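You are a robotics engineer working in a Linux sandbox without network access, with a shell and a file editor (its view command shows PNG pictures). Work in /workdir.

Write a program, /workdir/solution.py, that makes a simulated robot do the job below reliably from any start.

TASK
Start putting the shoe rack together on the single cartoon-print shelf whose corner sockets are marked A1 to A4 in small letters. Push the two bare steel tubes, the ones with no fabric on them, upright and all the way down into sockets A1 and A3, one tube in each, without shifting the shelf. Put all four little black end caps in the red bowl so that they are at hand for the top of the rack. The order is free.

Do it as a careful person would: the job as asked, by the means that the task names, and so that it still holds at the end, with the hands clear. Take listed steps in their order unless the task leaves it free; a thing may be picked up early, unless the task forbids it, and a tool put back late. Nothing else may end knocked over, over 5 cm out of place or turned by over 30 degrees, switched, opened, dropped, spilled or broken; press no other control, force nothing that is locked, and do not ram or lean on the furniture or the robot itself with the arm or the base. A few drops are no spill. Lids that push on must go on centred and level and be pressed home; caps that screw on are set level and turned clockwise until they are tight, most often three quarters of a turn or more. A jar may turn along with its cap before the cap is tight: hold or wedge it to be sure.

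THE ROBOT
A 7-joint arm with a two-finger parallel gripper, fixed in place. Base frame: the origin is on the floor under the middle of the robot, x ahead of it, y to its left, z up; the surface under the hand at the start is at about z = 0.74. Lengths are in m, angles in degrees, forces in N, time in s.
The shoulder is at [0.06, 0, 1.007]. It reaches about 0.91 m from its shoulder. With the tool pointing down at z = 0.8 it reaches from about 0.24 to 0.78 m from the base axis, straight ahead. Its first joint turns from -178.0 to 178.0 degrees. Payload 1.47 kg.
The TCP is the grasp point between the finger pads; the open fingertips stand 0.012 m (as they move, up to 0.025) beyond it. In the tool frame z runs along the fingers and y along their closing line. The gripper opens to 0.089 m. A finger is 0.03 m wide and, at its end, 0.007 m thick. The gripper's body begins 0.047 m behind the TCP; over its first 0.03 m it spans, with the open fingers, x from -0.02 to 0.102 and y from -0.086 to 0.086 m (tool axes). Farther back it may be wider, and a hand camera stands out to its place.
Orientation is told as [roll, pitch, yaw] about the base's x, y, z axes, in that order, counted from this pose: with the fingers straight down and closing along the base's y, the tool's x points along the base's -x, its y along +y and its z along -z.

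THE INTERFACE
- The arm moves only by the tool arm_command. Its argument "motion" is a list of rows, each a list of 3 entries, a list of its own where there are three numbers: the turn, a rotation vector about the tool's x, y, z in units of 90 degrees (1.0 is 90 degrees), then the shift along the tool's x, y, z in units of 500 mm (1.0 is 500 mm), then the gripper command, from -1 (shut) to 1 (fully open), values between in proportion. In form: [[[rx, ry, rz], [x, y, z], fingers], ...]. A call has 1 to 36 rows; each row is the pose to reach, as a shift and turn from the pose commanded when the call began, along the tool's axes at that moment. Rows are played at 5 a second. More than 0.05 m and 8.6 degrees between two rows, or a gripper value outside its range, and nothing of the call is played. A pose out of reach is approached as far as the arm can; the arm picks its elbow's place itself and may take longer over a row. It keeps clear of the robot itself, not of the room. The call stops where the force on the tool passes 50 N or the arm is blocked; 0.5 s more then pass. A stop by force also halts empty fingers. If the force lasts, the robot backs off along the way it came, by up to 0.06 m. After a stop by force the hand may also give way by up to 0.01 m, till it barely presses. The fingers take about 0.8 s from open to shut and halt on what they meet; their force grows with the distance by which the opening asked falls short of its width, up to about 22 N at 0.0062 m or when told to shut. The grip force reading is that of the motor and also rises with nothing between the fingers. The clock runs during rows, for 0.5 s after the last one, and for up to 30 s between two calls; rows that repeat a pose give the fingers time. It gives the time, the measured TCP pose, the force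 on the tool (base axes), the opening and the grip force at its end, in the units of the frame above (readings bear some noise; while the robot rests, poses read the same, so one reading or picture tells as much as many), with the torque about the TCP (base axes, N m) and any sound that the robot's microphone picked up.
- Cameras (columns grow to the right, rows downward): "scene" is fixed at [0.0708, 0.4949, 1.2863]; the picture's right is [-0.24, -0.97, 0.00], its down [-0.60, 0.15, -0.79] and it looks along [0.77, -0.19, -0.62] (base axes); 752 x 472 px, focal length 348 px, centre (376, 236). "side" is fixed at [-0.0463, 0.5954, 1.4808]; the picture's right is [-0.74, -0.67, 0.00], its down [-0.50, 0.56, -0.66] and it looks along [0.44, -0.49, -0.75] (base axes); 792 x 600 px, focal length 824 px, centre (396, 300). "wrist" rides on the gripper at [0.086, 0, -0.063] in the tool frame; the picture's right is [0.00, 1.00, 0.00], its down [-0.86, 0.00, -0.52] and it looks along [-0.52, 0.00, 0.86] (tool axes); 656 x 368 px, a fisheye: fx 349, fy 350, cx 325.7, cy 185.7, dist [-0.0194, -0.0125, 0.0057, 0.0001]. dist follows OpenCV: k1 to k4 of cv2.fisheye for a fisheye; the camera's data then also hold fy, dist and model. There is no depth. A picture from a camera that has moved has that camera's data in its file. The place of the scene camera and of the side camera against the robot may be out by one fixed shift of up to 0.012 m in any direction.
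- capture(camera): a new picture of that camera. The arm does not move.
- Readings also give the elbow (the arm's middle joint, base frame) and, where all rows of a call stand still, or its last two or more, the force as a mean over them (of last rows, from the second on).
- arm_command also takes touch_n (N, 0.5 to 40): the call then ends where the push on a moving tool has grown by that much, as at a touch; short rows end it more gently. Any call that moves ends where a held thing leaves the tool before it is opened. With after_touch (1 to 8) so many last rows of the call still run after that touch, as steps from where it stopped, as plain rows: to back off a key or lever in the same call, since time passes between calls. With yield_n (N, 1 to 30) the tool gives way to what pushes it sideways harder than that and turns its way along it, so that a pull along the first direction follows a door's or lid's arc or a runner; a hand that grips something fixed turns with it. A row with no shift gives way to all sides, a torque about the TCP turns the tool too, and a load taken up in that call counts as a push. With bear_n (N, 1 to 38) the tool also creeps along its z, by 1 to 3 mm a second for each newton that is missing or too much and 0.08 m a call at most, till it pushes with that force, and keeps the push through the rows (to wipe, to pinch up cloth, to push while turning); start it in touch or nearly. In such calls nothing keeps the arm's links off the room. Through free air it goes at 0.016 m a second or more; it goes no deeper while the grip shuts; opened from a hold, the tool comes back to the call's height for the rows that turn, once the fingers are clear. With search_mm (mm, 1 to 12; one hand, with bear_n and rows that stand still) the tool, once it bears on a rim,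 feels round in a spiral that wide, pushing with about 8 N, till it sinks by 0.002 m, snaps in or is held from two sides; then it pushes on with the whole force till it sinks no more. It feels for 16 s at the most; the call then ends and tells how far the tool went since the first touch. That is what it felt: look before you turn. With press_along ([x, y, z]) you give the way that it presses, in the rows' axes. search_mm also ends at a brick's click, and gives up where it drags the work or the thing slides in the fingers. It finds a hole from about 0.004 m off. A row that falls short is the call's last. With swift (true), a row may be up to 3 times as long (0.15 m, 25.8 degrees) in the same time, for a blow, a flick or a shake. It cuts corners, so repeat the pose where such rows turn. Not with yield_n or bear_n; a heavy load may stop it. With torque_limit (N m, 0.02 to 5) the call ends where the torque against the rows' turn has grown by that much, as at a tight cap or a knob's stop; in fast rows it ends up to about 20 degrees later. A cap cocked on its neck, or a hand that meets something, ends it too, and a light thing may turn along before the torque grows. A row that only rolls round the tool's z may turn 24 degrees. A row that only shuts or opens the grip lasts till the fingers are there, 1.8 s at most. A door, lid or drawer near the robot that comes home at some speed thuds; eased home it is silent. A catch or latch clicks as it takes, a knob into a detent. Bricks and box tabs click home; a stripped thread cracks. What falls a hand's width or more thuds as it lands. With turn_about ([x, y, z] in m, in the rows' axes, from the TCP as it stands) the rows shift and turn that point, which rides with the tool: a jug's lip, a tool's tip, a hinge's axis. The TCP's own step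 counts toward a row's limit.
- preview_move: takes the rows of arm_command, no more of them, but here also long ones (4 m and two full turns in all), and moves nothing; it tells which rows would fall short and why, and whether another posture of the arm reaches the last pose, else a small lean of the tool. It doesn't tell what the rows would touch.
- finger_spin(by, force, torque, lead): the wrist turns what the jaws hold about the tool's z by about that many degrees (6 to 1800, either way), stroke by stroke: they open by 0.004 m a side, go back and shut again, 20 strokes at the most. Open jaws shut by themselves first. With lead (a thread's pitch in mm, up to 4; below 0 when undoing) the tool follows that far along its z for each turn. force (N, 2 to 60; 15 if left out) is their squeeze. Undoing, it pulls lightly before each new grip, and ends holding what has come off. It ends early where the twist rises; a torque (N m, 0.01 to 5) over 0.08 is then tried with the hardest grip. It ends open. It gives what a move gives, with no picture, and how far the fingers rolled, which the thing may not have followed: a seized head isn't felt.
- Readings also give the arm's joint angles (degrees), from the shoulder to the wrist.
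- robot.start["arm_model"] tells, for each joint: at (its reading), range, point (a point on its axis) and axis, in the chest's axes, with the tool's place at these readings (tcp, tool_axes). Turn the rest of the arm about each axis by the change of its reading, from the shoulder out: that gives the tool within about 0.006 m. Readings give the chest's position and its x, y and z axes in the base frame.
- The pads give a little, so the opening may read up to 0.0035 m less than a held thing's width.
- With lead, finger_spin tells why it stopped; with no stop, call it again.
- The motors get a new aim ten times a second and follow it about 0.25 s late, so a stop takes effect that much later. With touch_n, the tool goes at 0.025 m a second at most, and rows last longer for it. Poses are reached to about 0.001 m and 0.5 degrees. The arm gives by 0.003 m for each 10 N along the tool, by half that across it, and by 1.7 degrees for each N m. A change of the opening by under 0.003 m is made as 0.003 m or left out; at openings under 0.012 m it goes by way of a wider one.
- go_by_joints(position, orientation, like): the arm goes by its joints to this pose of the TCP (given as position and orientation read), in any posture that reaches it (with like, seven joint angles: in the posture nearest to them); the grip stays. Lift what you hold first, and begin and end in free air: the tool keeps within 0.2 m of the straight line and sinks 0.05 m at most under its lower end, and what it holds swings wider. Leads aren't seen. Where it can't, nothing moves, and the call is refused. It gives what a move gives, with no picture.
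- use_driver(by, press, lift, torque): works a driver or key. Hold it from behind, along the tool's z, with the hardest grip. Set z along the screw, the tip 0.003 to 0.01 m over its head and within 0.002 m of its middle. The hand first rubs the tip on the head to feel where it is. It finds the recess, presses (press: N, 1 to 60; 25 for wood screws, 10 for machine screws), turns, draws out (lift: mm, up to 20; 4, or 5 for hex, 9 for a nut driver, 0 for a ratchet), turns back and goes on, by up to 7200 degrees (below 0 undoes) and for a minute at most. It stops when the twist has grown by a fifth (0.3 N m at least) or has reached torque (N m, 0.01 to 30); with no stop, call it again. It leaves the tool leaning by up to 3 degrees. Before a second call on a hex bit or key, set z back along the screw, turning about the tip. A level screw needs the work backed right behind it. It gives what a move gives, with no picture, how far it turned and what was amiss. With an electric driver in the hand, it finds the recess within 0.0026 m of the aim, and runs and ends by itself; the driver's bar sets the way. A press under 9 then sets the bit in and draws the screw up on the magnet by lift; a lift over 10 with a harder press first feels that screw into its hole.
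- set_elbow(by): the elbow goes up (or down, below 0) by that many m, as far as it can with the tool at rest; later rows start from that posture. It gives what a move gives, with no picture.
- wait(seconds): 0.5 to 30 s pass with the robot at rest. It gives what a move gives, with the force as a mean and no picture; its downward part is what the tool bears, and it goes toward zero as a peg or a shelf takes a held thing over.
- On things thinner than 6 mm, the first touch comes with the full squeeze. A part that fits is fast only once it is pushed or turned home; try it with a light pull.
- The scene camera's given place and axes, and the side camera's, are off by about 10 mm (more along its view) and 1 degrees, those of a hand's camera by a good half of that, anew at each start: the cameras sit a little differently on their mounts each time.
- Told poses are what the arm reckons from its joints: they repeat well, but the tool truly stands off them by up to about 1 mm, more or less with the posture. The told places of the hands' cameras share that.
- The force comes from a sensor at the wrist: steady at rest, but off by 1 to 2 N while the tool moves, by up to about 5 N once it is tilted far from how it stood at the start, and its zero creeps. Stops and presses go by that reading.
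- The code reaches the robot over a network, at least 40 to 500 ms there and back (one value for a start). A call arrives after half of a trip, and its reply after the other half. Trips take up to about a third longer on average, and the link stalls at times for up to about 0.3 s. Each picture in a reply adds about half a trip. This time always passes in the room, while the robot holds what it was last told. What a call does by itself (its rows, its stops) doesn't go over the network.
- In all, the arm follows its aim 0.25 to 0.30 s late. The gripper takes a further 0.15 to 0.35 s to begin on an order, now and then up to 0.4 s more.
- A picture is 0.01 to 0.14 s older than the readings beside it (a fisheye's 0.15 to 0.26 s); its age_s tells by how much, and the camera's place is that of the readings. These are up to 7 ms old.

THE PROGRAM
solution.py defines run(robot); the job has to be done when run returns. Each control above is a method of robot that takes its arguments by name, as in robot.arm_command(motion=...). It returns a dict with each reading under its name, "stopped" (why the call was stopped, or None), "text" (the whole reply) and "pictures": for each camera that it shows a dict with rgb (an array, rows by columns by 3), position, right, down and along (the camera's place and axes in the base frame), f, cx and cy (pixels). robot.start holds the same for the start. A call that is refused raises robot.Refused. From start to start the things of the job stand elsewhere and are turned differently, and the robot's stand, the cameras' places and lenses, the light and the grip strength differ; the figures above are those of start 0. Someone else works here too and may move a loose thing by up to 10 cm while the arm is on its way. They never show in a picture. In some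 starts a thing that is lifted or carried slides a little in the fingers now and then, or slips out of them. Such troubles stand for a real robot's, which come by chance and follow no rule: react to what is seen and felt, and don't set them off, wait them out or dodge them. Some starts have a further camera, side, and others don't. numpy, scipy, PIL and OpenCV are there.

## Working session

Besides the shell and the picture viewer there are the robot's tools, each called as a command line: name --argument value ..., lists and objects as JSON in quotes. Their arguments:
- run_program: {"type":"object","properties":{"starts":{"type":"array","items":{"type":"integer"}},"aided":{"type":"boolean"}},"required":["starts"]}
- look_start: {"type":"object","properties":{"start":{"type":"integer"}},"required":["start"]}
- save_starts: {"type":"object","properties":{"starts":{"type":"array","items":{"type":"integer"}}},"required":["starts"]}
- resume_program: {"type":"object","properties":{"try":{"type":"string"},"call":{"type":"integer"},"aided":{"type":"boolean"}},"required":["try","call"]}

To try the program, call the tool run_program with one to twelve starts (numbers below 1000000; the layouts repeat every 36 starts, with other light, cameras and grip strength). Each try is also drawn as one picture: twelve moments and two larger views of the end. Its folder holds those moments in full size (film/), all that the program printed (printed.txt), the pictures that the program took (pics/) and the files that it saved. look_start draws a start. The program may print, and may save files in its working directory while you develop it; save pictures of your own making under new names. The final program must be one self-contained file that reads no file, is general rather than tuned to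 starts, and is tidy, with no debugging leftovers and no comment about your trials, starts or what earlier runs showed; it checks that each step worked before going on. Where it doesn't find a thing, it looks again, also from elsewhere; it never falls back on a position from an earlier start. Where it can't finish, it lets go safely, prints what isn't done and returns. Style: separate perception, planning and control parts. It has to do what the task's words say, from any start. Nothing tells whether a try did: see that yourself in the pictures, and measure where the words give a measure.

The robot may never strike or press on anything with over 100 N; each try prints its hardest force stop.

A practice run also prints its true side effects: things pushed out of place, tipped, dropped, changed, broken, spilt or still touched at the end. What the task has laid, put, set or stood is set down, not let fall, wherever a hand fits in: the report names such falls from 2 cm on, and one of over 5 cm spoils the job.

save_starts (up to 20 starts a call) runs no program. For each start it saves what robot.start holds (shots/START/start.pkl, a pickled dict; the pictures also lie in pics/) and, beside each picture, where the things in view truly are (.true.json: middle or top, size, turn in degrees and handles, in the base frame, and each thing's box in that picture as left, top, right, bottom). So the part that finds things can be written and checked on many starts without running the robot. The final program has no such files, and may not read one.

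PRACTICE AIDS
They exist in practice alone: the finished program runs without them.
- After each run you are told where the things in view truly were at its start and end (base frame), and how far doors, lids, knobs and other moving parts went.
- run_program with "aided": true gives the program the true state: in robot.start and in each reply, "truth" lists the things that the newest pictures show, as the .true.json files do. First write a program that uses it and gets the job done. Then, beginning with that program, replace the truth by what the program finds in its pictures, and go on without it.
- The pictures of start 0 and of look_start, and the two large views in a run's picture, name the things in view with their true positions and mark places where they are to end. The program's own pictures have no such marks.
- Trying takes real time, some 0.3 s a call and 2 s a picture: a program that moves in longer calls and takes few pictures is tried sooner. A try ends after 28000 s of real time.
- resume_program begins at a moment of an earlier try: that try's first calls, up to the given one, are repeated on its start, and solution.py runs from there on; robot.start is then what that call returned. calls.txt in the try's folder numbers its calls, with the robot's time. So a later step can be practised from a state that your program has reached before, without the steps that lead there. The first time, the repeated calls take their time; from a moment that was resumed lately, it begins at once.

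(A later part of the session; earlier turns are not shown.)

```bash
cd /workdir && sed -n 1,520p solution.py
```

```text
"""Stand two steel tubes in sockets A1 and A3 of a shelf and put four end caps in a bowl.

Lengths are in metres, angles in degrees, forces in newtons; places are in the base frame.
The file has four parts: perception, planning, control, and the job that joins them.
"""
from dataclasses import dataclass, field, replace

import cv2
import numpy as np
from scipy import ndimage
from scipy.spatial.transform import Rotation

# The things of the job.
TABLE_GUESS = 0.74
TUBE_LENGTH, TUBE_RADIUS = 0.165, 0.005
CAP_HEIGHT, CAP_RADIUS, STEM_RADIUS, FLANGE_HEIGHT = 0.017, 0.008, 0.005, 0.003
BOWL_HEIGHT, BOWL_RADIUS, BOWL_FLOOR, BOWL_FLOOR_RADIUS = 0.048, 0.067, 0.004, 0.040
SHELF_LENGTH, SHELF_WIDTH = 0.424, 0.228  # between the sockets' middles
POST_HEIGHT, POST_RADIUS, BORE_RADIUS, BORE_DEPTH = 0.038, 0.008, 0.006, 0.018
MARK_OFFSET = 0.019  # from a socket's middle to its mark's
STROKES = {  # the marks' letters as lines through x, y pairs, in millimetres
    "A": (-5.4, -2.8, -3.1, 3.0, -0.7, -2.8, -1.4, -1.1, -4.6, -1.1),
    "1": (1.3, 1.9, 3.1, 3.0, 3.1, -2.6, 1.3, -2.6, 5.0, -2.6),
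    "2": (1.1, 1.9, 1.6, 2.7, 2.7, 3.0, 3.8, 2.7, 4.3, 1.7, 3.8, 0.5, 1.6, -1.4, 1.1, -2.6, 4.7, -2.6),
    "3": (1.1, 1.9, 1.6, 2.7, 2.7, 3.0, 3.8, 2.7, 4.3, 1.7, 3.8, 0.6, 2.5, 0.1, 3.9, -0.3, 4.5, -1.3,
          4.0, -2.4, 2.8, -2.8, 1.6, -2.4, 1.0, -1.6),
    "4": (3.8, -2.8, 3.8, 3.0, 0.9, -1.3, 5.0, -1.3),
}
CAP_ROOM = 0.087  # the fingers reach no cap that is nearer to the bowl's middle
BOWL_LEEWAY = 0.04  # how far from its place the hand may leave the bowl
CLUTTER_HEIGHT = 0.12
CAP_COUNT = 4
WANTED_SOCKETS = ("A1", "A3")

# The hand.
FULL_OPENING = 0.089
FINGER_REACH, FINGER_HALF_WIDTH = 0.025, 0.015  # nearly shut fingers, from the TCP
CAP_HANG = FINGER_REACH + FLANGE_HEIGHT + 0.0015  # a held cap's foot, from the TCP
OPEN_FINGERTIP = np.array([0.013, 0.0496, 0.0124])  # the corner that the camera sees, in the tool frame
TUBE_GRIP = np.array([-0.013, 0.0, 0.023])  # where a held tube's axis passes the pads
CAMERA = np.array([0.086, 0.0, -0.063])
SIGHT_RANGE = 0.75  # farther off, the camera no longer shows small things
LOOK_PITCH = 20.0  # at this pitch the part of the picture that the fingers leave free faces down
TUBE_PITCH = 45.0  # the hand leans this much to take a tube, and as much the other way to stand it

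UP = np.array([0.0, 0.0, 1.0])
TOOL_DOWN = np.diag([-1.0, 1.0, -1.0])


class Trouble(Exception):
    """A step did not work out; the text says what was seen or felt."""


def unit(v):
    return v / np.linalg.norm(v, axis=-1, keepdims=True)


def wrap(angle):
    return (angle + 180.0) % 360.0 - 180.0


def heading(angle):
    """The level unit vector at this angle from the base's x."""
    return np.array([np.cos(np.radians(angle)), np.sin(np.radians(angle)), 0.0])


def bearing(v):
    return float(np.degrees(np.arctan2(v[1], v[0])))


def at_height(p, z):
    return np.array([p[0], p[1], z])


def gap(a, b):
    """The level distance between two places."""
    return float(np.hypot(a[0] - b[0], a[1] - b[1]))


def tool_axes(orientation):
    return Rotation.from_euler("xyz", orientation, degrees=True).as_matrix() @ TOOL_DOWN


@dataclass(frozen=True)
class Pose:
    """A pose of the hand with a level closing line. A positive pitch raises the camera's side."""
    p: np.ndarray
    yaw: float
    pitch: float = 0.0

    @property
    def R(self):
        return tool_axes([0.0, self.pitch, self.yaw])

    @staticmethod
    def placing(point, place, yaw, pitch):
        """The pose that brings a point of the tool frame to a place."""
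        return Pose(place - tool_axes([0.0, pitch, yaw]) @ point, yaw, pitch)

    def shifted(self, by):
        return replace(self, p=self.p + by)

    def raised(self, by):
        return self.shifted(by * UP)


@dataclass
class Block:
    """An upright prism with rounded corners that stands for a thing in the way."""
    p: np.ndarray
    bottom: float
    top: float
    radius: float = 0.0
    half: tuple = (0.0, 0.0)
    yaw: float = 0.0

    def distance(self, points):
        d = points - self.p
        a = np.maximum(np.abs(d @ heading(self.yaw)) - self.half[0], 0.0)
        b = np.maximum(np.abs(d @ heading(self.yaw + 90)) - self.half[1], 0.0)
        level = np.hypot(a, b) - self.radius
        rise = np.maximum(points[..., 2] - self.top, self.bottom - points[..., 2])
        return (np.hypot(np.maximum(level, 0.0), np.maximum(rise, 0.0))
                + np.minimum(np.maximum(level, rise), 0.0))

    def sight_gap(self, places, eyes):
        """By how much the lines from places to eyes above them pass by its top."""
        return self.distance(places + (eyes - places) * (self.top - places[..., 2:]) / (eyes - places)[..., 2:])


@dataclass(eq=False)
class Cap:
    p: np.ndarray  # its middle
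    score: float  # how much it looks like one


@dataclass(eq=False)
class Tube:
    p: np.ndarray  # its middle
    yaw: float
    score: float


@dataclass(eq=False)
class Socket:
    p: np.ndarray  # the middle of its rim
    inward: float  # the bearing of the side bar that runs from it
    filled: bool = False
    home: bool = False  # whether its tube was measured to be all the way down


@dataclass
class World:
    """What is known of the table and the things on it."""
    table: float = TABLE_GUESS
    bowl: np.ndarray = None  # the middle of its rim
    stowed: list = field(default_factory=list)  # where caps stand in the bowl, from its middle
    caps: list = field(default_factory=list)  # those outside the bowl
    tubes: list = field(default_factory=list)  # those that lie about
    shelf: tuple = None  # its middle and the bearing of its side bars
    sockets: dict = field(default_factory=dict)  # by their marks

    @property
    def caps_missing(self):
        return CAP_COUNT - len(self.stowed)


# ------------------------------------------------------------------------------------------------
# Perception
# ------------------------------------------------------------------------------------------------

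@dataclass
class Calibration:
    """What the program finds out about the hand's camera."""
    place: np.ndarray = field(default_factory=CAMERA.copy)  # in the tool frame
    table_colour: np.ndarray = field(default_factory=lambda: np.full(3, 180.0))


class View:
    """A picture of the hand's fisheye camera, with the hand's pose and opening at the time."""

    def __init__(self, picture, hand_p, hand_R, opening, calibration):
        self.raw = picture["rgb"]
        self.hand_p, self.hand_R, self.opening = hand_p, hand_R, opening
        self.calibration = calibration
        self.axes = np.column_stack([picture["right"], picture["down"], picture["along"]])
        self.lens = np.array([[picture["f"], 0, picture["cx"]], [0, picture["fy"], picture["cy"]], [0, 0, 1]])
        self.dist = np.array(picture["dist"], float)

    @property
    def eye(self):
        return self.from_tool(self.calibration.place)

    def from_tool(self, points):
        return self.hand_p + points @ self.hand_R.T

    def project(self, places):
        local = (places - self.eye) @ self.axes
        radius = np.hypot(local[..., 0], local[..., 1]) + 1e-12
        angle = np.arctan2(radius, local[..., 2])
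        bent = angle * (1 + angle ** 2 * np.polyval(self.dist[::-1], angle ** 2))
        return local[..., :2] * (bent / radius)[..., None] * np.diag(self.lens)[:2] + self.lens[:2, 2]

    def rays(self, pixels):
        pixels = np.asarray(pixels, float)
        flat = cv2.fisheye.undistortPoints(pixels.reshape(-1, 1, 2), self.lens, self.dist)[:, 0]
        rays = unit(np.column_stack([flat, np.ones(len(flat))]) @ self.axes.T)
        return rays.reshape(*pixels.shape[:-1], 3)

    def free(self):
        """A mask of the pixels that the fingers don't hide."""
        mask = np.ones(self.raw.shape[:2], np.uint8)
        reach = finger_reach(self.opening) + 0.001
        for side in (-1, 1):
            corners = [(x, side * (self.opening / 2 + y), z) for x in (-0.017, 0.015)
                       for y, z in ((-0.001, reach), (0.01, reach), (-0.001, -0.03), (0.025, -0.03))]
            hull = cv2.convexHull(self.project(self.from_tool(np.array(corners))).astype(np.int32))
            cv2.fillConvexPoly(mask, hull, 0)
        return mask

    def colours(self, blur=0.8):
        """The picture with the table's colour made white."""
        return cv2.GaussianBlur((self.raw / self.calibration.table_colour).astype(np.float32), (0, 0), blur)

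    def brightness(self):
        return self.colours(0.5).mean(2)

    def tint(self):
        colours = self.colours()
        return ramp(np.ptp(colours, axis=2) / (colours.max(2) + 0.05), 0.11, 0.2)

    def redness(self):
        red, green, blue = cv2.split(self.colours())
        return ramp((red - np.maximum(green, blue)) / (red + 0.05), 0.25, 0.45)

    def blueness(self):
        red, _, blue = cv2.split(self.colours())
        return ramp((blue - red) / (blue + 0.2), 0.08, 0.2)

    def slopes(self):
        """The change of brightness from pixel to pixel, as a share of the brightness about."""
        grey = self.colours(0.7).mean(2)
        level = cv2.GaussianBlur(grey, (0, 0), 6) + 0.15
        return np.dstack([cv2.Sobel(grey, -1, 1 - k, k) / (8 * level) for k in (0, 1)])

    def roughness(self):
        """1 at fine detail, 0 on plain surfaces and soft shadows."""
        slope = cv2.GaussianBlur(np.linalg.norm(self.slopes(), axis=2), (0, 0), 0.8)
        grain = np.percentile(slope, 25)
        return ramp(slope, 2 * grain + 0.005, 2 * grain + 0.03)

    def ground(self):
        """1 where the colour is the table's, lit or shaded."""
        return (1 - self.tint()) * ramp(self.brightness(), 0.3, 0.45)

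    def bareness(self):
        return self.ground() * (1 - self.roughness())


class Chart:
    """Views redrawn to scale on a level plane; columns run along the yaw, rows to its right.

    What the fingers or the given blocks hide in one view is taken from the others.
    """

    def __init__(self, views, middle, half, step, yaw=0.0, blocks=()):
        self.views, self.middle, self.step, self.yaw = views, middle, step, yaw
        self.basis = step * np.array([heading(yaw), heading(yaw - 90)])
        self.centre = np.round(np.array(half) / step)
        self.places = self.place(np.dstack(np.meshgrid(*(np.arange(2 * n + 1) for n in self.centre))))
        self.pixels = [view.project(self.places).astype(np.float32) for view in views]
        weights = np.zeros((len(views), *self.places.shape[:2]))
        for weight, view, pixels in zip(weights, views, self.pixels):
            distance = np.linalg.norm(self.places - view.eye, axis=2)
            shown = (cv2.remap(view.free(), pixels, None, cv2.INTER_NEAREST) > 0) & (distance < SIGHT_RANGE)
            for block in blocks:
                shown[shown] = block.sight_gap(self.places[shown], view.eye) > 0.002
            weight[shown] = distance[shown] ** -14
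        self.seen = weights.any(0).astype(np.float32)
        self.weights = (weights / (weights.sum(0) + 1e-12)).astype(np.float32)

    def place(self, cell):
        return self.middle + (np.asarray(cell) - self.centre) @ self.basis

    def draw(self, feature):
        """A feature of the views, such as View.redness, on the chart; the nearest view counts most."""
        return sum(weight * cv2.remap(feature(view), pixels, None, cv2.INTER_LINEAR,
                                      borderMode=cv2.BORDER_REPLICATE)
                   for view, pixels, weight in zip(self.views, self.pixels, self.weights))

    def ring(self, image, inner, outer):
        """The mean of an image in a ring round each cell."""
        n = int(outer / self.step) + 1
        radius = np.hypot(*np.mgrid[-n:n + 1, -n:n + 1])
        kernel = np.clip(np.minimum(radius - inner / self.step + 1, outer / self.step - radius + 0.5), 0, 1)
        return cv2.filter2D(image, -1, kernel / kernel.sum(), borderType=cv2.BORDER_CONSTANT)

    def around(self, image, radius, count=16):
        """For each cell, the image's values at a radius in so many directions."""
        return np.array([shifted(image, *(radius / self.step * heading(angle)[:2]))
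                         for angle in np.arange(count) * 360 / count])

    def peaks(self, score, least, apart):
        """The local bests of a score as (score, place, cell), the best first."""
        size = 2 * int(apart / self.step) + 1
        cells = np.argwhere((score >= least) & (score == ndimage.maximum_filter(score, size)))
        found = []
        for cell in sorted(map(tuple, cells), key=lambda cell: -score[cell]):
            if all(gap(self.places[cell], place) > apart for _, place, _ in found):
                found.append((float(score[cell]), self.places[cell], cell))
        return found

    def box(self, image, length, width, along=0.0, across=0.0):
        """The mean of an image in a box that lies so far from each cell, along the rows and across them."""
        size = [2 * int(side / self.step / 2) + 1 for side in (length, width)]
        return shifted(cv2.blur(image, size, borderType=cv2.BORDER_CONSTANT),
                       round(along / self.step), round(across / self.step))

    def best_turn(self, images, turns, judge):
        """For each cell, the best score of an oblong pattern and the yaw that gives it.

        judge scores the pattern on the images, which are turned so that it lies along their rows.
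        """
        rows, columns = self.seen.shape
        best, yaws = np.full((rows, columns), -np.inf), np.zeros((rows, columns))
        for turn in turns:
            matrix = cv2.getRotationMatrix2D(tuple(self.centre), -float(turn), 1.0)
            extent = np.ceil(np.abs(matrix[:, :2]) @ self.centre)
            matrix[:, 2] += extent - self.centre
            score = judge(*(cv2.warpAffine(image, matrix, (2 * extent + 1).astype(int)) for image in images))
            score = cv2.warpAffine(score, matrix, (columns, rows), flags=cv2.INTER_LINEAR | cv2.WARP_INVERSE_MAP)
            yaws[score > best] = self.yaw + turn
            best = np.maximum(best, score)
        return best, yaws


def ramp(x, low, high):
    return np.clip((x - low) / (high - low), 0.0, 1.0).astype(np.float32)


def shifted(image, right, down):
    """Each cell gets the value that lies so many cells to its right and below it."""
    return cv2.warpAffine(image, np.array([[1.0, 0, -right], [0, 1.0, -down]]), image.shape[::-1])


def finger_reach(opening):
    """How far the fingertips stand beyond the TCP; they swing back as they open."""
    return float(np.interp(opening, [0.03, 0.045, FULL_OPENING], [FINGER_REACH, 0.0237, 0.0124]))


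def table_colour(views):
    """The colour of the bright, plain parts of the views."""
    plain = np.vstack([view.raw[view.roughness() < 0.1] for view in views]).astype(float)
    return np.median(plain[plain.sum(1) >= 0.8 * np.percentile(plain.sum(1), 92)], 0)


def camera_place(views):
    """The camera's true place in the tool frame, by where the open fingertips show in the views."""
    bright = np.max([view.colours().max(2) for view in views], 0)
    parts = ndimage.label(bright < 0.45)[0]
    normal, moment = np.zeros((3, 3)), np.zeros(3)
    for side, foot in zip((-1, 1), np.array_split(parts[-5], 2)):
        if not foot.any():
            raise Trouble("the fingers don't show in the pictures")
        rows, columns = np.nonzero(parts == np.bincount(foot[foot > 0]).argmax())
        pixel = [columns[rows <= rows.min() + 4].mean(), rows.min()]
        ray = unit(sum(view.rays(pixel) @ view.hand_R for view in views))
        across = np.eye(3) - np.outer(ray, ray)
        normal += across
        moment += across @ (OPEN_FINGERTIP * [1, side, 1])
    place = np.linalg.solve(normal, moment)
    if np.linalg.norm(place - CAMERA) > 0.03:
        raise Trouble("the fingers don't show where they belong")
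    return place


def find_caps(chart):
    """Small black spots with bare table round most of them."""
    bright = chart.draw(View.brightness)
    inner = chart.ring(bright + 1 - chart.seen, 0.0, 0.0055) + 0.03
    contrast = ramp(chart.around(chart.ring(bright, 0.0, 0.002), 0.016) / inner, 1.4, 2.6)
    bare = chart.around(chart.ring(chart.draw(View.bareness), 0.0, 0.003), 0.02)
    shown = np.maximum(chart.around(chart.seen, 0.018).mean(0), 0.6)
    score = (contrast * (0.3 + 0.7 * bare)).mean(0) / shown * ramp(bare.mean(0), 0.1, 0.3)
    dark = chart.seen * (1 - ramp(bright, 0.25, 0.55))
    centred = chart.ring(dark, 0.0, CAP_RADIUS + 0.001) - chart.ring(dark, CAP_RADIUS + 0.001, 0.014)
    return [Cap(place, float(score[cell])) for _, place, cell in chart.peaks(centred * (score > 0.25), 0.1, 0.014)]


def find_tubes(chart):
    """Strips of fine detail of a tube's size, with bare table beside them."""
    length, width, box = TUBE_LENGTH, 0.014, chart.box

    def judge(rough, bare, blue):
        thirds = np.array([box(rough, length / 3, width, k * length / 3) for k in (-1, 0, 1)])
        ends = np.array([box(rough, 0.03, width, k * (length / 2 + 0.02)) for k in (-1, 1)])
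        flanks = np.array([box(bare, length, 0.01, 0.0, k * 0.02) for k in (-1, 1)])
        strip = (thirds.min(0) + thirds.mean(0)) / 2 - 0.6 * (ends.min(0) + ends.mean(0))
        return strip * (flanks.max(0) + flanks.mean(0)) / 2 * (1 - ramp(box(blue, length, 0.02), 0.03, 0.1))

    images = [chart.draw(View.roughness) + 0.5 * (1 - chart.seen), chart.draw(View.bareness),
              chart.draw(View.blueness)]
    score, yaws = chart.best_turn(images, range(0, 180, 3), judge)
    return [Tube(place, yaws[cell], s) for s, place, cell in chart.peaks(score, 0.2, 0.014)]


def find_bowl(chart):
    """Red discs of the bowl's size as (score, middle), on a chart at the rim's height."""
    red = chart.seen * (2 * chart.draw(View.redness) - 1)
    edge = chart.ring(red, BOWL_RADIUS - 0.007, BOWL_RADIUS) - chart.ring(red, BOWL_RADIUS, BOWL_RADIUS + 0.007)
    score = edge / 2 * (chart.ring(red, 0.0, BOWL_RADIUS) > 0.1)
    return [(s, place) for s, place, _ in chart.peaks(score, 0.15, BOWL_RADIUS)]


def find_shelves(chart):
    """Oblongs of blue print of one shelf's size with table all round, as (score, middle, yaw)."""
    length, width, box = SHELF_LENGTH - 0.054, SHELF_WIDTH - 0.018, chart.box

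    def judge(busy, plain, blue):
        beside = [box(plain, length, 0.03, 0.0, k * (width / 2 + 0.025)) for k in (-1, 1)]
        beside += [box(plain, 0.04, width, k * (length / 2 + 0.03)) for k in (-1, 1)]
        contrast = box(busy, length, width) - 2 * (1 - np.mean(beside, 0))
        return contrast * ramp(np.min(beside, 0), 0.4, 0.8) * ramp(box(blue, length, width), 0.0, 0.1)

    tint = chart.draw(View.tint)
    images = [(tint + np.maximum(tint, chart.draw(View.roughness))) / 2, chart.seen - tint, chart.draw(View.blueness)]
    score, yaws = chart.best_turn(images, range(0, 180, 2), judge)
    return [(s, place, yaws[cell]) for s, place, cell in chart.peaks(score, 0.1, 0.1)]


def locate_cap(view, cap):
    """The cap that shows at about the place of a given one, or None."""
    seen = [found for found in find_caps(Chart([view], cap.p, (0.06, 0.06), 0.001))
            if found.score > 0.35 and gap(found.p, cap.p) < 0.025]
    return min(seen, key=lambda found: gap(found.p, cap.p), default=None)


def locate_tube(view, tube, yaw):
    """The tube that shows at about the place of a given one, or None.

    Steel shows as a band of lengthwise streaks; the end is sought from which it runs along the yaw.
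    """
    near = tube.p - heading(yaw) * TUBE_LENGTH / 2
    chart = Chart([view], near, (0.14, 0.045), 0.0007, yaw)
    length, width, box = 0.11, 2 * TUBE_RADIUS, chart.box

    def judge(streaks, seen):
        long, short = (np.abs(box(streaks, side, 0.0)) for side in (0.04, 0.008))
        edges = [box(long, length, 0.003, length / 2, k * TUBE_RADIUS) for k in (-1, 1)]
        inside, beyond = (box(short, 0.016, width, k * 0.008) for k in (1, -1))
        end = np.minimum((inside - beyond) / (box(short, 0.03, width, 0.02) + 0.1), 1.0)
        band = (box(long, length, width, length / 2) + np.min(edges, 0)) / 2
        return band * (0.3 + end) * ramp(box(seen, 0.03, width), 0.8, 1.0)

    light = cv2.GaussianBlur(np.log(chart.draw(View.brightness) + 0.1), (0, 0), 0.5)
    seen = cv2.erode(chart.seen, np.ones((7, 7)))
    bend = cv2.Sobel(light, -1, 0, 2) * seen
    score, yaws = chart.best_turn([bend / (np.abs(bend) + 0.06), seen], np.arange(-10, 10.1, 0.5), judge)
    for best, end, cell in chart.peaks(score * (np.linalg.norm(chart.places - near, axis=2) < 0.025), 0.19, 0.05):
        return Tube(end + heading(yaws[cell]) * (TUBE_LENGTH / 2 + 0.001), yaws[cell], best)
    return None


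def locate_bowl(view, near):
    """The middle of the bowl's rim if it shows within a hand's breadth or so of a place, or None."""
    found = find_bowl(Chart([view], near, (0.2, 0.2), 0.0015))
    return found[0][1] if found and found[0][0] > 0.25 else None


def caps_in_bowl(view, bowl):
    """The places of the black spots on the bowl's floor, from its middle."""
    level = bowl - (BOWL_HEIGHT - BOWL_FLOOR - CAP_HEIGHT / 2) * UP
    chart = Chart([view], level, (0.055, 0.055), 0.0007)
    red, green = (chart.draw(lambda view: view.colours()[..., k]) for k in (0, 1))
    dark = chart.seen * ramp(green / (red + 0.01), 0.4, 0.58) * (1 - ramp(green, 0.5, 0.7))
    score = chart.ring(dark, 0.0, 0.0045) + 0.3 * chart.ring(dark, 0.0045, 0.009)
    score *= np.linalg.norm(chart.places - level, axis=2) < BOWL_FLOOR_RADIUS + 0.002
    places = []
    while score.max() > 0.9:
        places.append(chart.places[np.unravel_index(score.argmax(), score.shape)])
        score *= np.linalg.norm(chart.places - places[-1], axis=2) > 0.013
    return [place - bowl for place in places]


def locate_socket(view, near, reach):
    """The best thin bright ring with a darker inside within reach of a place, as (score, middle)."""
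    chart = Chart([view], near, (reach + 0.01, reach + 0.01), 0.0003)
    light = np.log(chart.draw(View.brightness) + 0.1)
    inside, rim, outside = (chart.around(light, BORE_RADIUS + d, 32) for d in (-0.0008, 0.0008, 0.0025))
    votes = 0.65 * np.tanh((rim - inside) / 0.15) + 0.35 * np.tanh((rim - outside) / 0.15)
    score = (votes * chart.around(chart.seen, BORE_RADIUS, 32)).mean(0)
    score *= np.linalg.norm(chart.places - near, axis=2) < reach
    cell = np.unravel_index(score.argmax(), score.shape)
    return float(score[cell]), chart.places[cell]


def lettering(text, step, blur):
    """A picture of a mark at its true size, dark on light."""
    paper = np.full((round(0.009 / step), round(0.014 / step)), 255, np.uint8)
    for letter in text:
        points = np.reshape(STROKES[letter], (-1, 2)) * [0.001, -0.001] / step + np.array(paper.shape[::-1]) / 2
        cv2.polylines(paper, [np.round(16 * points).astype(np.int32)], False, 0, round(0.001 / step), cv2.LINE_AA, 4)
    return cv2.GaussianBlur(paper / np.float32(255), (0, 0), blur / step)


def read_mark(view, socket):
    """The mark on the side bar next to a socket, either way up, or "" if none is legible."""
    step = 0.00025
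    middle = socket.p + MARK_OFFSET * heading(socket.inward)
    patch = Chart([view], middle, (0.011, 0.008), step, socket.inward).draw(View.brightness)
    blur = 0.9 * np.linalg.norm(middle - view.eye) / view.lens[0, 0]
    scores = {mark: max(cv2.matchTemplate(side, lettering(mark, step, blur), cv2.TM_CCOEFF_NORMED).max()
                        for side in (patch, patch[::-1, ::-1])) for mark in ("A1", "A2", "A3", "A4")}
    mark = max(scores, key=scores.get)
    return mark if scores[mark] > 0.8 else ""


def sight_tip(views, tip):
    """The ray (origin and direction, tool frame) to the middle of a held tube's end, and its score.
```

```bash
cd /workdir && sed -n 520,1040p solution.py
```

```text
    The end's outline stands still in the views while all that lies behind it moves.
    """
    view = views[-1]
    direction, side = unit(tip - TUBE_GRIP), np.array([0.0, 1.0, 0.0])
    front = np.cross(side, direction)
    angles = np.radians(np.linspace(-70, 70, 21))[:, None]
    arc = tip + TUBE_RADIUS * (np.cos(angles) * front + np.sin(angles) * side)
    flanks = [tip + k * TUBE_RADIUS * side - np.linspace(0.001, 0.02, 20)[:, None] * direction for k in (-1, 1)]
    shifts = np.dstack(np.meshgrid(np.arange(-12, 12.1, 0.5), np.arange(-40, 40.1, 0.25))).reshape(-1, 2)
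    evidence = np.zeros((len(views), len(shifts)))
    for row, other in zip(evidence, views):
        colours = np.log(other.colours(0.7) + 0.15)
        for line, weight in zip([arc, *flanks], (0.6, 0.2, 0.2)):
            pixels = view.project(view.from_tool(line))
            normals = unit(np.gradient(pixels, axis=0))[:, ::-1] * [1, -1]
            near, far = (cv2.remap(colours, (shifts[:, None] + pixels + k * normals).astype(np.float32), None,
                                   cv2.INTER_LINEAR) for k in (-1, 1))
            change = np.linalg.norm(near - far, axis=2)
            row += weight * (change / (change + 0.15)).mean(1)
    score = (evidence.mean(0) + evidence.min(0)) / 2
    pixel = view.project(view.from_tool(tip)) + shifts[score.argmax()]
    return view.calibration.place, view.rays(pixel) @ view.hand_R, float(score.max())


def point_at_level(origin, ray, view, z):
    """The point of a ray of the tool frame that was at the level z when a view was taken."""
    return origin + ray * (z - view.from_tool(origin)[2]) / (view.hand_R @ ray)[2]


# ------------------------------------------------------------------------------------------------
# Planning
# ------------------------------------------------------------------------------------------------

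class Kinematics:
    """The arm's joints, solved for many poses at once."""

    REST = np.radians([0.0, 15.0, 0.0, 110.0, 0.0, 60.0, 0.0])
    PULL = np.array([0.0, 0.0, 1.0, 0.0, 0.35, 0.0, 0.0])
    ROLL = np.radians(155.0)  # up to here the last joint is well clear of its stops

    def __init__(self, start):
        model = start["arm_model"]
        origin, chest = np.array(start["chest position"]), np.array(start["chest axes"])
        self.zero = np.radians(model["at"])
        self.low, self.high = np.radians(model["range"]).T
        self.points = origin + np.array(model["point"]) @ chest
        self.axes = unit(np.array(model["axis"]) @ chest)
        self.tcp = origin + np.array(model["tcp"]) @ chest
        self.tool = (np.array(model["tool_axes"]) @ chest).T
        self.shoulder = self.points[1]

    def azimuth(self, p):
        return bearing(p - self.shoulder)

    def place(self, azimuth, radius, z):
        return at_height(self.shoulder + radius * heading(azimuth), z)

    def forward(self, q):
        n = len(q)
        R, t = np.tile(np.eye(3), (n, 1, 1)), np.zeros((n, 3))
        points, axes = np.empty((n, 7, 3)), np.empty((n, 7, 3))
        for j in range(7):
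            points[:, j], axes[:, j] = R @ self.points[j] + t, R @ self.axes[j]
            R = R @ Rotation.from_rotvec(np.outer(q[:, j] - self.zero[j], self.axes[j])).as_matrix()
            t = points[:, j] - R @ self.points[j]
        return R @ self.tcp + t, R @ self.tool, points, axes

    def seed(self, poses):
        """Plain elbow-up postures to start the search from."""
        q = np.tile(self.REST, (len(poses), 1))
        for row, pose in zip(q, poses):
            azimuth = self.azimuth(pose.p)
            row[0], row[6] = np.radians([azimuth, wrap(azimuth - pose.yaw - 180.0)])
        return q

    def solve(self, goal_p, goal_R, q):
        """Joint angles (radians) for the goals, searched from q, and which goals are reached."""
        for step in range(60):
            p, R, points, axes = self.forward(q)
            turn = Rotation.from_matrix(goal_R @ R.transpose(0, 2, 1)).as_rotvec()
            error = np.hstack([goal_p - p, 0.25 * turn])
            J = np.concatenate([np.cross(axes, p[:, None] - points), 0.25 * axes], 2)
            inverse = J @ np.linalg.inv(J.transpose(0, 2, 1) @ J + 1e-4 * np.eye(6))
            pull = self.PULL * (self.REST - q)
            pull[:, 6] = 6.0 * (np.clip(q[:, 6], -self.ROLL, self.ROLL) - q[:, 6])
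            pull *= 0.25 if step < 50 else 0.0
            rest = error - np.einsum("nji,nj->ni", J, pull)
            dq = pull + np.einsum("nij,nj->ni", inverse, rest)
            q = q + dq * np.minimum(1.0, 0.25 / (np.abs(dq).max(1, keepdims=True) + 1e-9))
        inside = np.all((q > self.low + 0.03) & (q < self.high - 0.03), 1)
        return q, inside & (np.linalg.norm(error, axis=1) < 0.001)

    def postures(self, poses):
        return self.solve(np.array([s.p for s in poses]), np.array([s.R for s in poses]), self.seed(poses))

    @staticmethod
    def strain(q):
        """How near the postures come to a joint's stop, full stretch or a straight wrist."""
        d = np.degrees(q)
        over = [np.abs(d[:, 6]) - 150, 45 - d[:, 3], d[:, 3] - 155, 25 - d[:, 5],
                d[:, 5] - 135, np.abs(d[:, 4]) - 80, np.abs(d[:, 2]) - 45]
        return np.sum(np.maximum(0.0, np.array(over) / 15.0) ** 2, 0)


def hand_balls(opening, held=None):
    """Balls (x, y, z, radius) that cover the hand and what it holds, in the tool frame."""
    balls = [(0.085, 0, -0.07, 0.026), (0.06, 0, -0.1, 0.018), (-0.045, 0, -0.12, 0.026),
             (0, 0, -0.19, 0.045), (0, 0, -0.25, 0.055)]
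    for side in (-1, 1):
        y = side * opening / 2
        balls += [(x, y + side * 0.0035, z, 0.0045)
                  for x in (-0.012, -0.004, 0.004, 0.012) for z in (0.022, 0.014, 0.007)]
        balls += [(x, y + side * 0.007, z, 0.009) for x in (-0.008, 0.008) for z in (0, -0.012, -0.024)]
        balls += [(0, y + side * 0.014, -0.04, 0.018), (0, y + side * 0.035, -0.065, 0.018),
                  (0, side * 0.025, -0.115, 0.042), (0, side * 0.02, -0.15, 0.042)]
    balls = np.array(balls, float)
    return balls if held is None else np.vstack([balls, held])


def tube_balls(tip):
    points = tip - np.outer(np.linspace(0.004, TUBE_LENGTH - 0.004, 15), unit(tip - TUBE_GRIP))
    return np.column_stack([points, np.full(len(points), 0.007)])


CAP_BALL = np.array([[0.0, 0.0, FINGER_REACH, 0.011]])


def shelf_corners(middle, inward):
    """Where a shelf's sockets are, the near ones first."""
    return [Socket(middle + (side * SHELF_LENGTH * heading(inward + 90) - SHELF_WIDTH * heading(inward + turn)) / 2,
                   inward + turn) for turn in (0, 180) for side in (-1, 1)]


def kit_blocks(world):
    """The shelf, and the ground to either side of it where the other parts of the kit lie.

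    Till the shelf is known, these may lie anywhere.
    """
    if world.shelf is None:
        return [Block(np.zeros(3), world.table, world.table + CLUTTER_HEIGHT, 2.0)]
    (middle, yaw), z = world.shelf, world.table
    inward, along = heading(yaw), heading(yaw + 90)
    blocks = [Block(middle, z, z + POST_HEIGHT, 0.0, (SHELF_WIDTH / 2 - 0.008, SHELF_LENGTH / 2), yaw)]
    for side in (-1, 1):
        bar = middle + side * along * SHELF_LENGTH / 2
        blocks += [Block(bar, z, z + POST_HEIGHT, POST_RADIUS, (SHELF_WIDTH / 2, 0), yaw),
                   Block(bar + side * along * 0.25 + inward * 0.206, z, z + CLUTTER_HEIGHT, 0.0, (0.3, 0.2), yaw)]
    return blocks


def bowl_blocks(world):
    """The bowl as three steps that widen upward."""
    if world.bowl is None:
        return []
    levels = np.linspace(world.table, world.table + BOWL_HEIGHT, 4)
    return [Block(world.bowl, *step) for step in zip(levels, levels[1:], np.linspace(0.054, BOWL_RADIUS + 0.002, 3))]


def tube_block(tube):
    z = tube.p[2]
    return Block(tube.p, z - TUBE_RADIUS, z + TUBE_RADIUS, TUBE_RADIUS, (TUBE_LENGTH / 2 - 0.003, 0), tube.yaw)


def blocks_of(world, but=None):
    """All that stands on the table, but for the one thing that the hand is to work on."""
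    z = world.table
    blocks = [Block(c.p, z, z + CAP_HEIGHT, CAP_RADIUS) for c in world.caps if c is not but]
    blocks += [tube_block(t) for t in world.tubes if t is not but]
    if world.bowl is not but:
        blocks += bowl_blocks(world)
    blocks += [Block(s.p, z, s.p[2] - BORE_DEPTH + TUBE_LENGTH, 0.012)
               for s in world.sockets.values() if s.filled]
    return blocks + kit_blocks(world)


class Planner:
    """Chooses grasps, looks and ways that the arm can reach and that keep clear of things."""

    def __init__(self, kinematics, world):
        self.kin, self.world = kinematics, world

    def clearance(self, q, balls, but=None, floor=None):
        """The room round hand and wrist in each posture.

        At work the fingers may be at the table. On its way the hand keeps above a floor,
        the height of the loose things, for these may have been moved.
        """
        p, R, points, axes = self.kin.forward(q)
        hand = p[:, None] + np.einsum("nij,kj->nki", R, balls[:, :3])
        forearm = np.stack([points[:, 5] - d * axes[:, 4] for d in (0.0, 0.08, 0.16)], 1)
        centres = np.concatenate([hand, forearm], 1)
        radii = np.concatenate([balls[:, 3], np.full(3, 0.06)])
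        room = centres[..., 2] - self.world.table
        room = np.where(radii < 0.015, np.inf, room) if floor is None else room - floor
        for block in blocks_of(self.world, but):
            room = np.minimum(room, block.distance(centres))
        return (room - radii).min(1)

    def rank(self, options, costs, balls, but=None, wanted=0.015, least=-0.002, now=None):
        """Orders options (equally long lists of poses) by clearance, strain and their own costs."""
        q, reached = self.kin.postures([s for option in options for s in option])
        shape = (len(options), -1)
        room = self.clearance(q, balls, but).reshape(shape).min(1)
        strain = np.where(reached, self.kin.strain(q), np.inf).reshape(shape).max(1)
        total = np.array(costs) + strain + 12.0 * np.maximum(0.0, 1.0 - room / wanted) ** 2
        if now is not None:
            total += 0.15 * np.abs(q[:, 6].reshape(shape)[:, 0] - now[6])
        return [(options[k], total[k]) for k in np.argsort(total)
                if np.isfinite(total[k]) and room[k] > least]

    def fits(self, pose, balls):
        return bool(self.rank([[pose]], [0.0], balls, least=0.005))

    def looks(self, place, height, now, yaw=None):
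        """Poses from which the camera sees a place from about straight above, the best first."""
        options, costs = [], []
        for lean in (0, 15):
            for turn in range(0, 360, 20):
                eye = place + height * (UP + np.tan(np.radians(lean)) * unit(at_height(self.kin.shoulder - place, 0)))
                options.append([Pose.placing(CAMERA, eye, turn, LOOK_PITCH)])
                costs.append(lean / 10 + (0 if yaw is None else abs(wrap(turn - yaw)) / 60))
        return [option[0] for option, _ in self.rank(options, costs, hand_balls(FULL_OPENING),
                                                     wanted=0.04, least=0.02, now=now)]

    def peeks(self, place, side, now):
        """Poses from which the camera sees a place slantwise from one side, the best first."""
        options, costs = [], []
        for height in (0.18, 0.24, 0.3):
            eye = place + height * (UP + 0.7 * heading(side))
            for turn, pitch in ((180, 0.0), (90, LOOK_PITCH), (-90, LOOK_PITCH)):
                options.append([Pose.placing(CAMERA, eye, side + turn, pitch)])
                costs.append(10 * height)
        return [option[0] for option, _ in self.rank(options, costs, hand_balls(FULL_OPENING),
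                                                     wanted=0.04, least=0.02, now=now)]

    def bowl_yaw(self, now):
        """The hand's yaw for work in the bowl; quarter turns keep the caps in a square."""
        low = self.world.bowl - (BOWL_HEIGHT - BOWL_FLOOR - CAP_HANG) * UP
        yaws = np.arange(0, 360, 15)
        options = [[Pose(low, yaw), Pose(low + 0.06 * UP, yaw)] for yaw in yaws]
        ranked = self.rank(options, 2.0 * (yaws % 90 > 0), hand_balls(0.03), self.world.bowl,
                           wanted=0.04, least=0.005, now=now)
        if not ranked:
            raise Trouble("there is no room for the hand at the bowl")
        return ranked[0][0][0].yaw

    def bowl_spots(self, taken, yaw, width):
        """Places on the bowl's floor with room for the fingers, the outer and roomier ones first."""
        half = np.array([FINGER_HALF_WIDTH, width / 2 + 0.011])
        axes = np.array([heading(yaw), heading(yaw + 90)])
        steps = np.arange(-0.024, 0.025, 0.002)
        spots = np.array([(x, y) for x in steps for y in steps])
        room = BOWL_FLOOR_RADIUS + 0.006 - np.linalg.norm(np.abs(spots) + half, axis=1)
        for place in taken:
            apart = np.abs(spots - axes @ place) - half
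            room = np.minimum(room, np.linalg.norm(np.maximum(apart, 0), axis=1)
                              + np.minimum(apart.max(1), 0) - STEM_RADIUS)
        merit = np.minimum(room, 0.004) + 0.1 * np.abs(spots).min(1)
        chosen = []
        for spot in spots[np.argsort(-merit)]:
            if all(np.linalg.norm(spot - other) > 0.015 for other in chosen):
                chosen.append(spot)
        return [self.world.bowl + spot @ axes for spot in chosen]

    def bowl_slide(self, lack):
        """The short, clear shift of the bowl that does most to lessen lack(its middle), a length."""
        bowl = self.world.bowl
        ways = np.array([length * heading(angle) for length in np.arange(0.0, 0.061, 0.005)
                         for angle in range(0, 360, 10)])
        costs = np.array([max(lack(bowl + way), 0.0) + 0.1 * np.linalg.norm(way) for way in ways])
        for block in blocks_of(self.world, bowl):
            room = block.distance(at_height(bowl, block.bottom) + ways)
            costs[room < min(room[0], BOWL_RADIUS + 0.004)] = np.inf
        if costs.min() > costs[0] - 0.003:
            raise Trouble("there is no room to slide the bowl")
        return ways[costs.argmin()]

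    def cap_grasp(self, cap, now):
        """The grasp of a cap and the opening to come down with."""
        tips = self.world.table + CAP_HANG - FINGER_REACH
        for opening in (0.034, 0.026, 0.021):
            options, costs = [], []
            for pitch in (0, 20, -20, 35):
                edge = np.array([-0.6 * FINGER_HALF_WIDTH * np.sign(pitch), 0.0, FINGER_REACH])
                lift = 0.4 * FINGER_HALF_WIDTH * abs(np.sin(np.radians(pitch)))
                for yaw in range(0, 360, 10):
                    grasp = Pose.placing(edge, at_height(cap.p, tips + lift), yaw, pitch)
                    options.append([grasp, grasp.raised(0.02), grasp.raised(0.06)])
                    eye = grasp.raised(0.025).p + grasp.R @ CAMERA
                    hidden = bowl_blocks(self.world)[-1].sight_gap(cap.p, eye) < CAP_RADIUS
                    costs.append(abs(pitch) / 10 + 20 * hidden)
            ranked = self.rank(options, costs, hand_balls(opening), cap, wanted=0.01, now=now)
            if ranked and (ranked[0][1] < 8 or opening < 0.025):
                return ranked[0][0][0], opening
        raise Trouble("there is no room for the fingers at the cap")

    def tube_grasps(self, tube):
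        """Leaning grasps of a tube as (cost, pose, opening), the best first."""
        corner = np.array([-FINGER_HALF_WIDTH, 0.0, FINGER_REACH])
        found = []
        for opening, narrow in ((0.032, 0.0), (0.024, 1.0), (0.018, 3.0)):
            options, costs = [], []
            for yaw in (tube.yaw, tube.yaw + 180):
                for ahead in (0.09, 0.08, 0.1, 0.07, 0.11):
                    place = tube.p + heading(yaw) * (ahead - TUBE_LENGTH / 2) - 0.0043 * UP
                    grasp = Pose.placing(corner, place, yaw, TUBE_PITCH)
                    options.append([grasp, grasp.raised(0.02), grasp.raised(0.07)])
                    costs.append(narrow + abs(ahead - 0.09) * 50)
            found += [(cost, option[0], opening) for option, cost
                      in self.rank(options, costs, hand_balls(opening), tube, wanted=0.008)]
        return sorted(found, key=lambda f: f[0])

    def gauge_poses(self, socket, tip, yaw):
        """Poses that show a held tube's end against the print, and last one with it over the side bar."""
        inside = at_height(self.world.shelf[0] - socket.p, 0.0)
        poses = [tip_before(socket.p + share * inside, 0.02, tip, yaw) for share in (0.44, 0.37, 0.3)]
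        over_bar = socket.p + 0.035 * heading(socket.inward) + 0.015 * UP
        return [*poses, Pose.placing(tip, over_bar, yaw, upright_pitch(tip))]

    def sight_pose(self, socket, height, tip, yaw):
        """The pose that shows a socket next to a held tube's end, which stays so high above its rim."""
        side = heading(yaw + 90)
        side *= np.copysign(0.02, side @ (self.world.shelf[0] - socket.p))
        return tip_before(socket.p + side, height, tip, yaw)

    def stand_yaw(self, socket, tip, now):
        """The hand's yaw for standing a held tube in a socket."""
        options, costs = [], []
        for yaw in range(0, 360, 10):
            home = Pose.placing(tip, socket.p - BORE_DEPTH * UP, yaw, upright_pitch(tip))
            options.append([home, home.raised(0.05), home.shifted(-0.07 * home.R[:, 2]),
                            self.sight_pose(socket, 0.011, tip, yaw), *self.gauge_poses(socket, tip, yaw)[::3]])
            costs.append((abs(wrap(yaw - socket.inward)) / 60) ** 2)
        ranked = self.rank(options, costs, hand_balls(0.034), wanted=0.025, least=0.005, now=now)
        if not ranked:
            raise Trouble("there is no room for the hand at the socket")
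        return ranked[0][0][0].yaw

    def press_pose(self, top):
        """The pose, as upright as the arm's reach allows, with the shut fingertips flat on a tube's top."""
        options, costs = [], []
        for pitch in (0, -10, -20, -30):
            for turn in (0, -20, 20, -40, 40):
                pose = Pose.placing(np.array([0.0, 0.0, FINGER_REACH]), top, self.kin.azimuth(top) + turn, pitch)
                options.append([pose, pose.raised(0.04)])
                costs.append(abs(pitch) / 10 + abs(turn) / 40)
        q, reached = self.kin.postures([pose for option in options for pose in option])
        costs += np.where(reached, self.kin.strain(q), np.inf).reshape(-1, 2).max(1)
        if not np.isfinite(costs.min()):
            raise Trouble("the tube's top is out of reach")
        return options[costs.argmin()][0]

    def hops(self, now, final, goal, z, radius):
        """Postures that lead from one to another, at least at height z and at most at a radius."""
        here = self.kin.forward(now[None])[0][0]
        ends = np.array([(self.kin.azimuth(p), min(gap(p, self.kin.shoulder), radius), max(p[2], z))
                         for p in (here, goal)])
        count = int(np.ceil(max(gap(here, goal) / 0.2, np.abs(final - now)[:6].max() / 0.7,
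                                abs(final[6] - now[6]) / 1.6, 1e-3)))
        shares = np.linspace(0.0, 1.0, count + 1)[:, None]
        seeds = now + shares * (final - now)
        seeds[:, 6] = np.clip(seeds[:, 6], -self.kin.ROLL, self.kin.ROLL)
        places = np.array([self.kin.place(*c) for c in ends[0] + shares * (ends[1] - ends[0])])
        q, reached = self.kin.solve(places, self.kin.forward(seeds)[1], seeds)
        used = np.ones(count + 1, bool)
        used[0], used[-1] = (np.linalg.norm(a - b) > 0.01 for a, b in ((places[0], here), (places[-1], goal)))
        return np.vstack([q[used], final]) if reached[used].all() else None

    def routes(self, now, goal, balls, floor):
        """Yields clear ways to a pose as lists of postures, low and direct ones first."""
        (final,), (reached,) = self.kin.postures([goal])
        if not reached:
            return
        needed = min(0.02, self.clearance(np.array([now, final]), balls, floor=floor).min() - 0.003)
        for rise in (0.0, 0.08, 0.11, 0.14, 0.18, 0.22, 0.27, 0.33):
            for radius in (np.inf, 0.55, 0.45):
                hops = self.hops(now, final, goal.p, self.world.table + rise, radius)
                if hops is None:
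                    continue
                path = np.vstack([np.linspace(a, b, 16) for a, b in zip([now, *hops], hops)])
                if self.clearance(path, balls, floor=floor).min() >= needed:
                    yield hops


def upright_pitch(tip):
    """The hand's pitch at which a held tube with this tip (tool frame) points straight down."""
    direction = tip - TUBE_GRIP
    return -float(np.degrees(np.arctan2(direction[0], direction[2])))


def tip_before(place, height, tip, yaw):
    """The pose with a held tube upright and its end so high on the camera's line of sight to a place."""
    pitch = upright_pitch(tip)
    ray = tool_axes([0.0, pitch, yaw]) @ (tip - CAMERA)
    return Pose.placing(tip, place + height * ray / ray[2], yaw, pitch)


# ------------------------------------------------------------------------------------------------
# Control
# ------------------------------------------------------------------------------------------------

class Arm:
    """Turns poses into the robot's rows and keeps the latest readings."""

    MAX_ROWS = 36

    def __init__(self, robot):
        self.robot = robot
        self.reading = robot.start
        self.aim_p, self.aim_R = self.p, self.R
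        self.opening = self.width

    @property
    def p(self):
        return np.array(self.reading["position"])

    @property
    def R(self):
        return tool_axes(self.reading["orientation"])

    @property
    def pose(self):
        _, pitch, yaw = self.reading["orientation"]
        return Pose(self.p, yaw, pitch)

    @property
    def width(self):
        return self.reading["gripper_width"]

    @property
    def force(self):
        return np.array(self.reading["contact_force"])

    @property
    def angles(self):
        return np.radians(self.reading["joint angles"])

    def point(self, point):
        """Where a point of the tool frame is."""
        return self.p + self.R @ point

    def rows(self, frames):
        fingers = float(np.clip(2 * self.opening / FULL_OPENING - 1, -1, 1))
        return [[(Rotation.from_matrix(self.aim_R.T @ R).as_rotvec(degrees=True) / 90).tolist(),
                 (self.aim_R.T @ (p - self.aim_p) / 0.5).tolist(), fingers] for p, R in frames]

    def play(self, frames, **options):
        """Goes through (position, axes) frames; gives the reason of a stop, or None."""
        for k in range(0, len(frames), self.MAX_ROWS):
            part = frames[k:k + self.MAX_ROWS]
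            self.reading = self.robot.arm_command(motion=self.rows(part), **options)
            if self.reading["stopped"]:
                self.aim_p, self.aim_R = self.p, self.R
                return self.reading["stopped"]
            self.aim_p, self.aim_R = part[-1]
        return None

    def line(self, p, R, step):
        turn = Rotation.from_matrix(R @ self.aim_R.T).as_rotvec()
        n = int(max(1, np.ceil(np.linalg.norm(p - self.aim_p) / step),
                    np.ceil(np.degrees(np.linalg.norm(turn)) / 5)))
        return [(self.aim_p + (p - self.aim_p) * s, Rotation.from_rotvec(turn * s).as_matrix() @ self.aim_R)
                for s in np.arange(1, n + 1) / n]

    def move(self, pose, step=0.02, **options):
        return self.play(self.line(pose.p, pose.R, step), **options)

    def shift(self, by, step=0.02, **options):
        return self.play(self.line(self.aim_p + by, self.aim_R, step), **options)

    def miss(self, pose):
        """How far the hand is from a pose: the distance and the angle."""
        return (float(np.linalg.norm(self.p - pose.p)),
                float(np.degrees(Rotation.from_matrix(self.R @ pose.R.T).magnitude())))

    def hop(self, p, R, angles):
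        """Goes to a pose by the joints, into the posture nearest to the given one."""
        orientation = Rotation.from_matrix(R @ TOOL_DOWN).as_euler("xyz", degrees=True)
        try:
            self.reading = self.robot.go_by_joints(position=p.tolist(), orientation=orientation.tolist(),
                                                   like=np.degrees(angles).tolist())
        except self.robot.Refused:
            return self.play(self.line(p, R, 0.02))
        self.aim_p, self.aim_R = (self.p, self.R) if self.reading["stopped"] else (p, R)
        return self.reading["stopped"]

    def settle(self, point, place, within=0.0004, tries=6):
        """Nudges the hand till a point of the tool frame stands level over a place."""
        for _ in range(tries):
            error = at_height(place - self.point(point), 0.0)
            if np.linalg.norm(error) < within:
                return
            self.shift(0.8 * error)

    def touch(self, by, force=2.0, step=0.002):
        """Feels along a shift; tells whether something was met."""
        return self.shift(by, step, touch_n=force) is not None

    def grip(self, opening):
        self.opening = opening
        self.play([(self.aim_p, self.aim_R)] * (2 if opening == 0 else 4))

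    def weigh(self):
        self.reading = self.robot.wait(seconds=0.5)
        return self.force

    def picture(self):
        """A picture of the hand's camera, taken once the arm has come to rest."""
        self.weigh()
        return self.robot.capture(camera="wrist")["pictures"]["wrist"]


# ------------------------------------------------------------------------------------------------
# The job
# ------------------------------------------------------------------------------------------------

class Job:
    """Looks, plans and moves step by step, and checks each step before the next."""

    MAX_TROUBLES = 20
```

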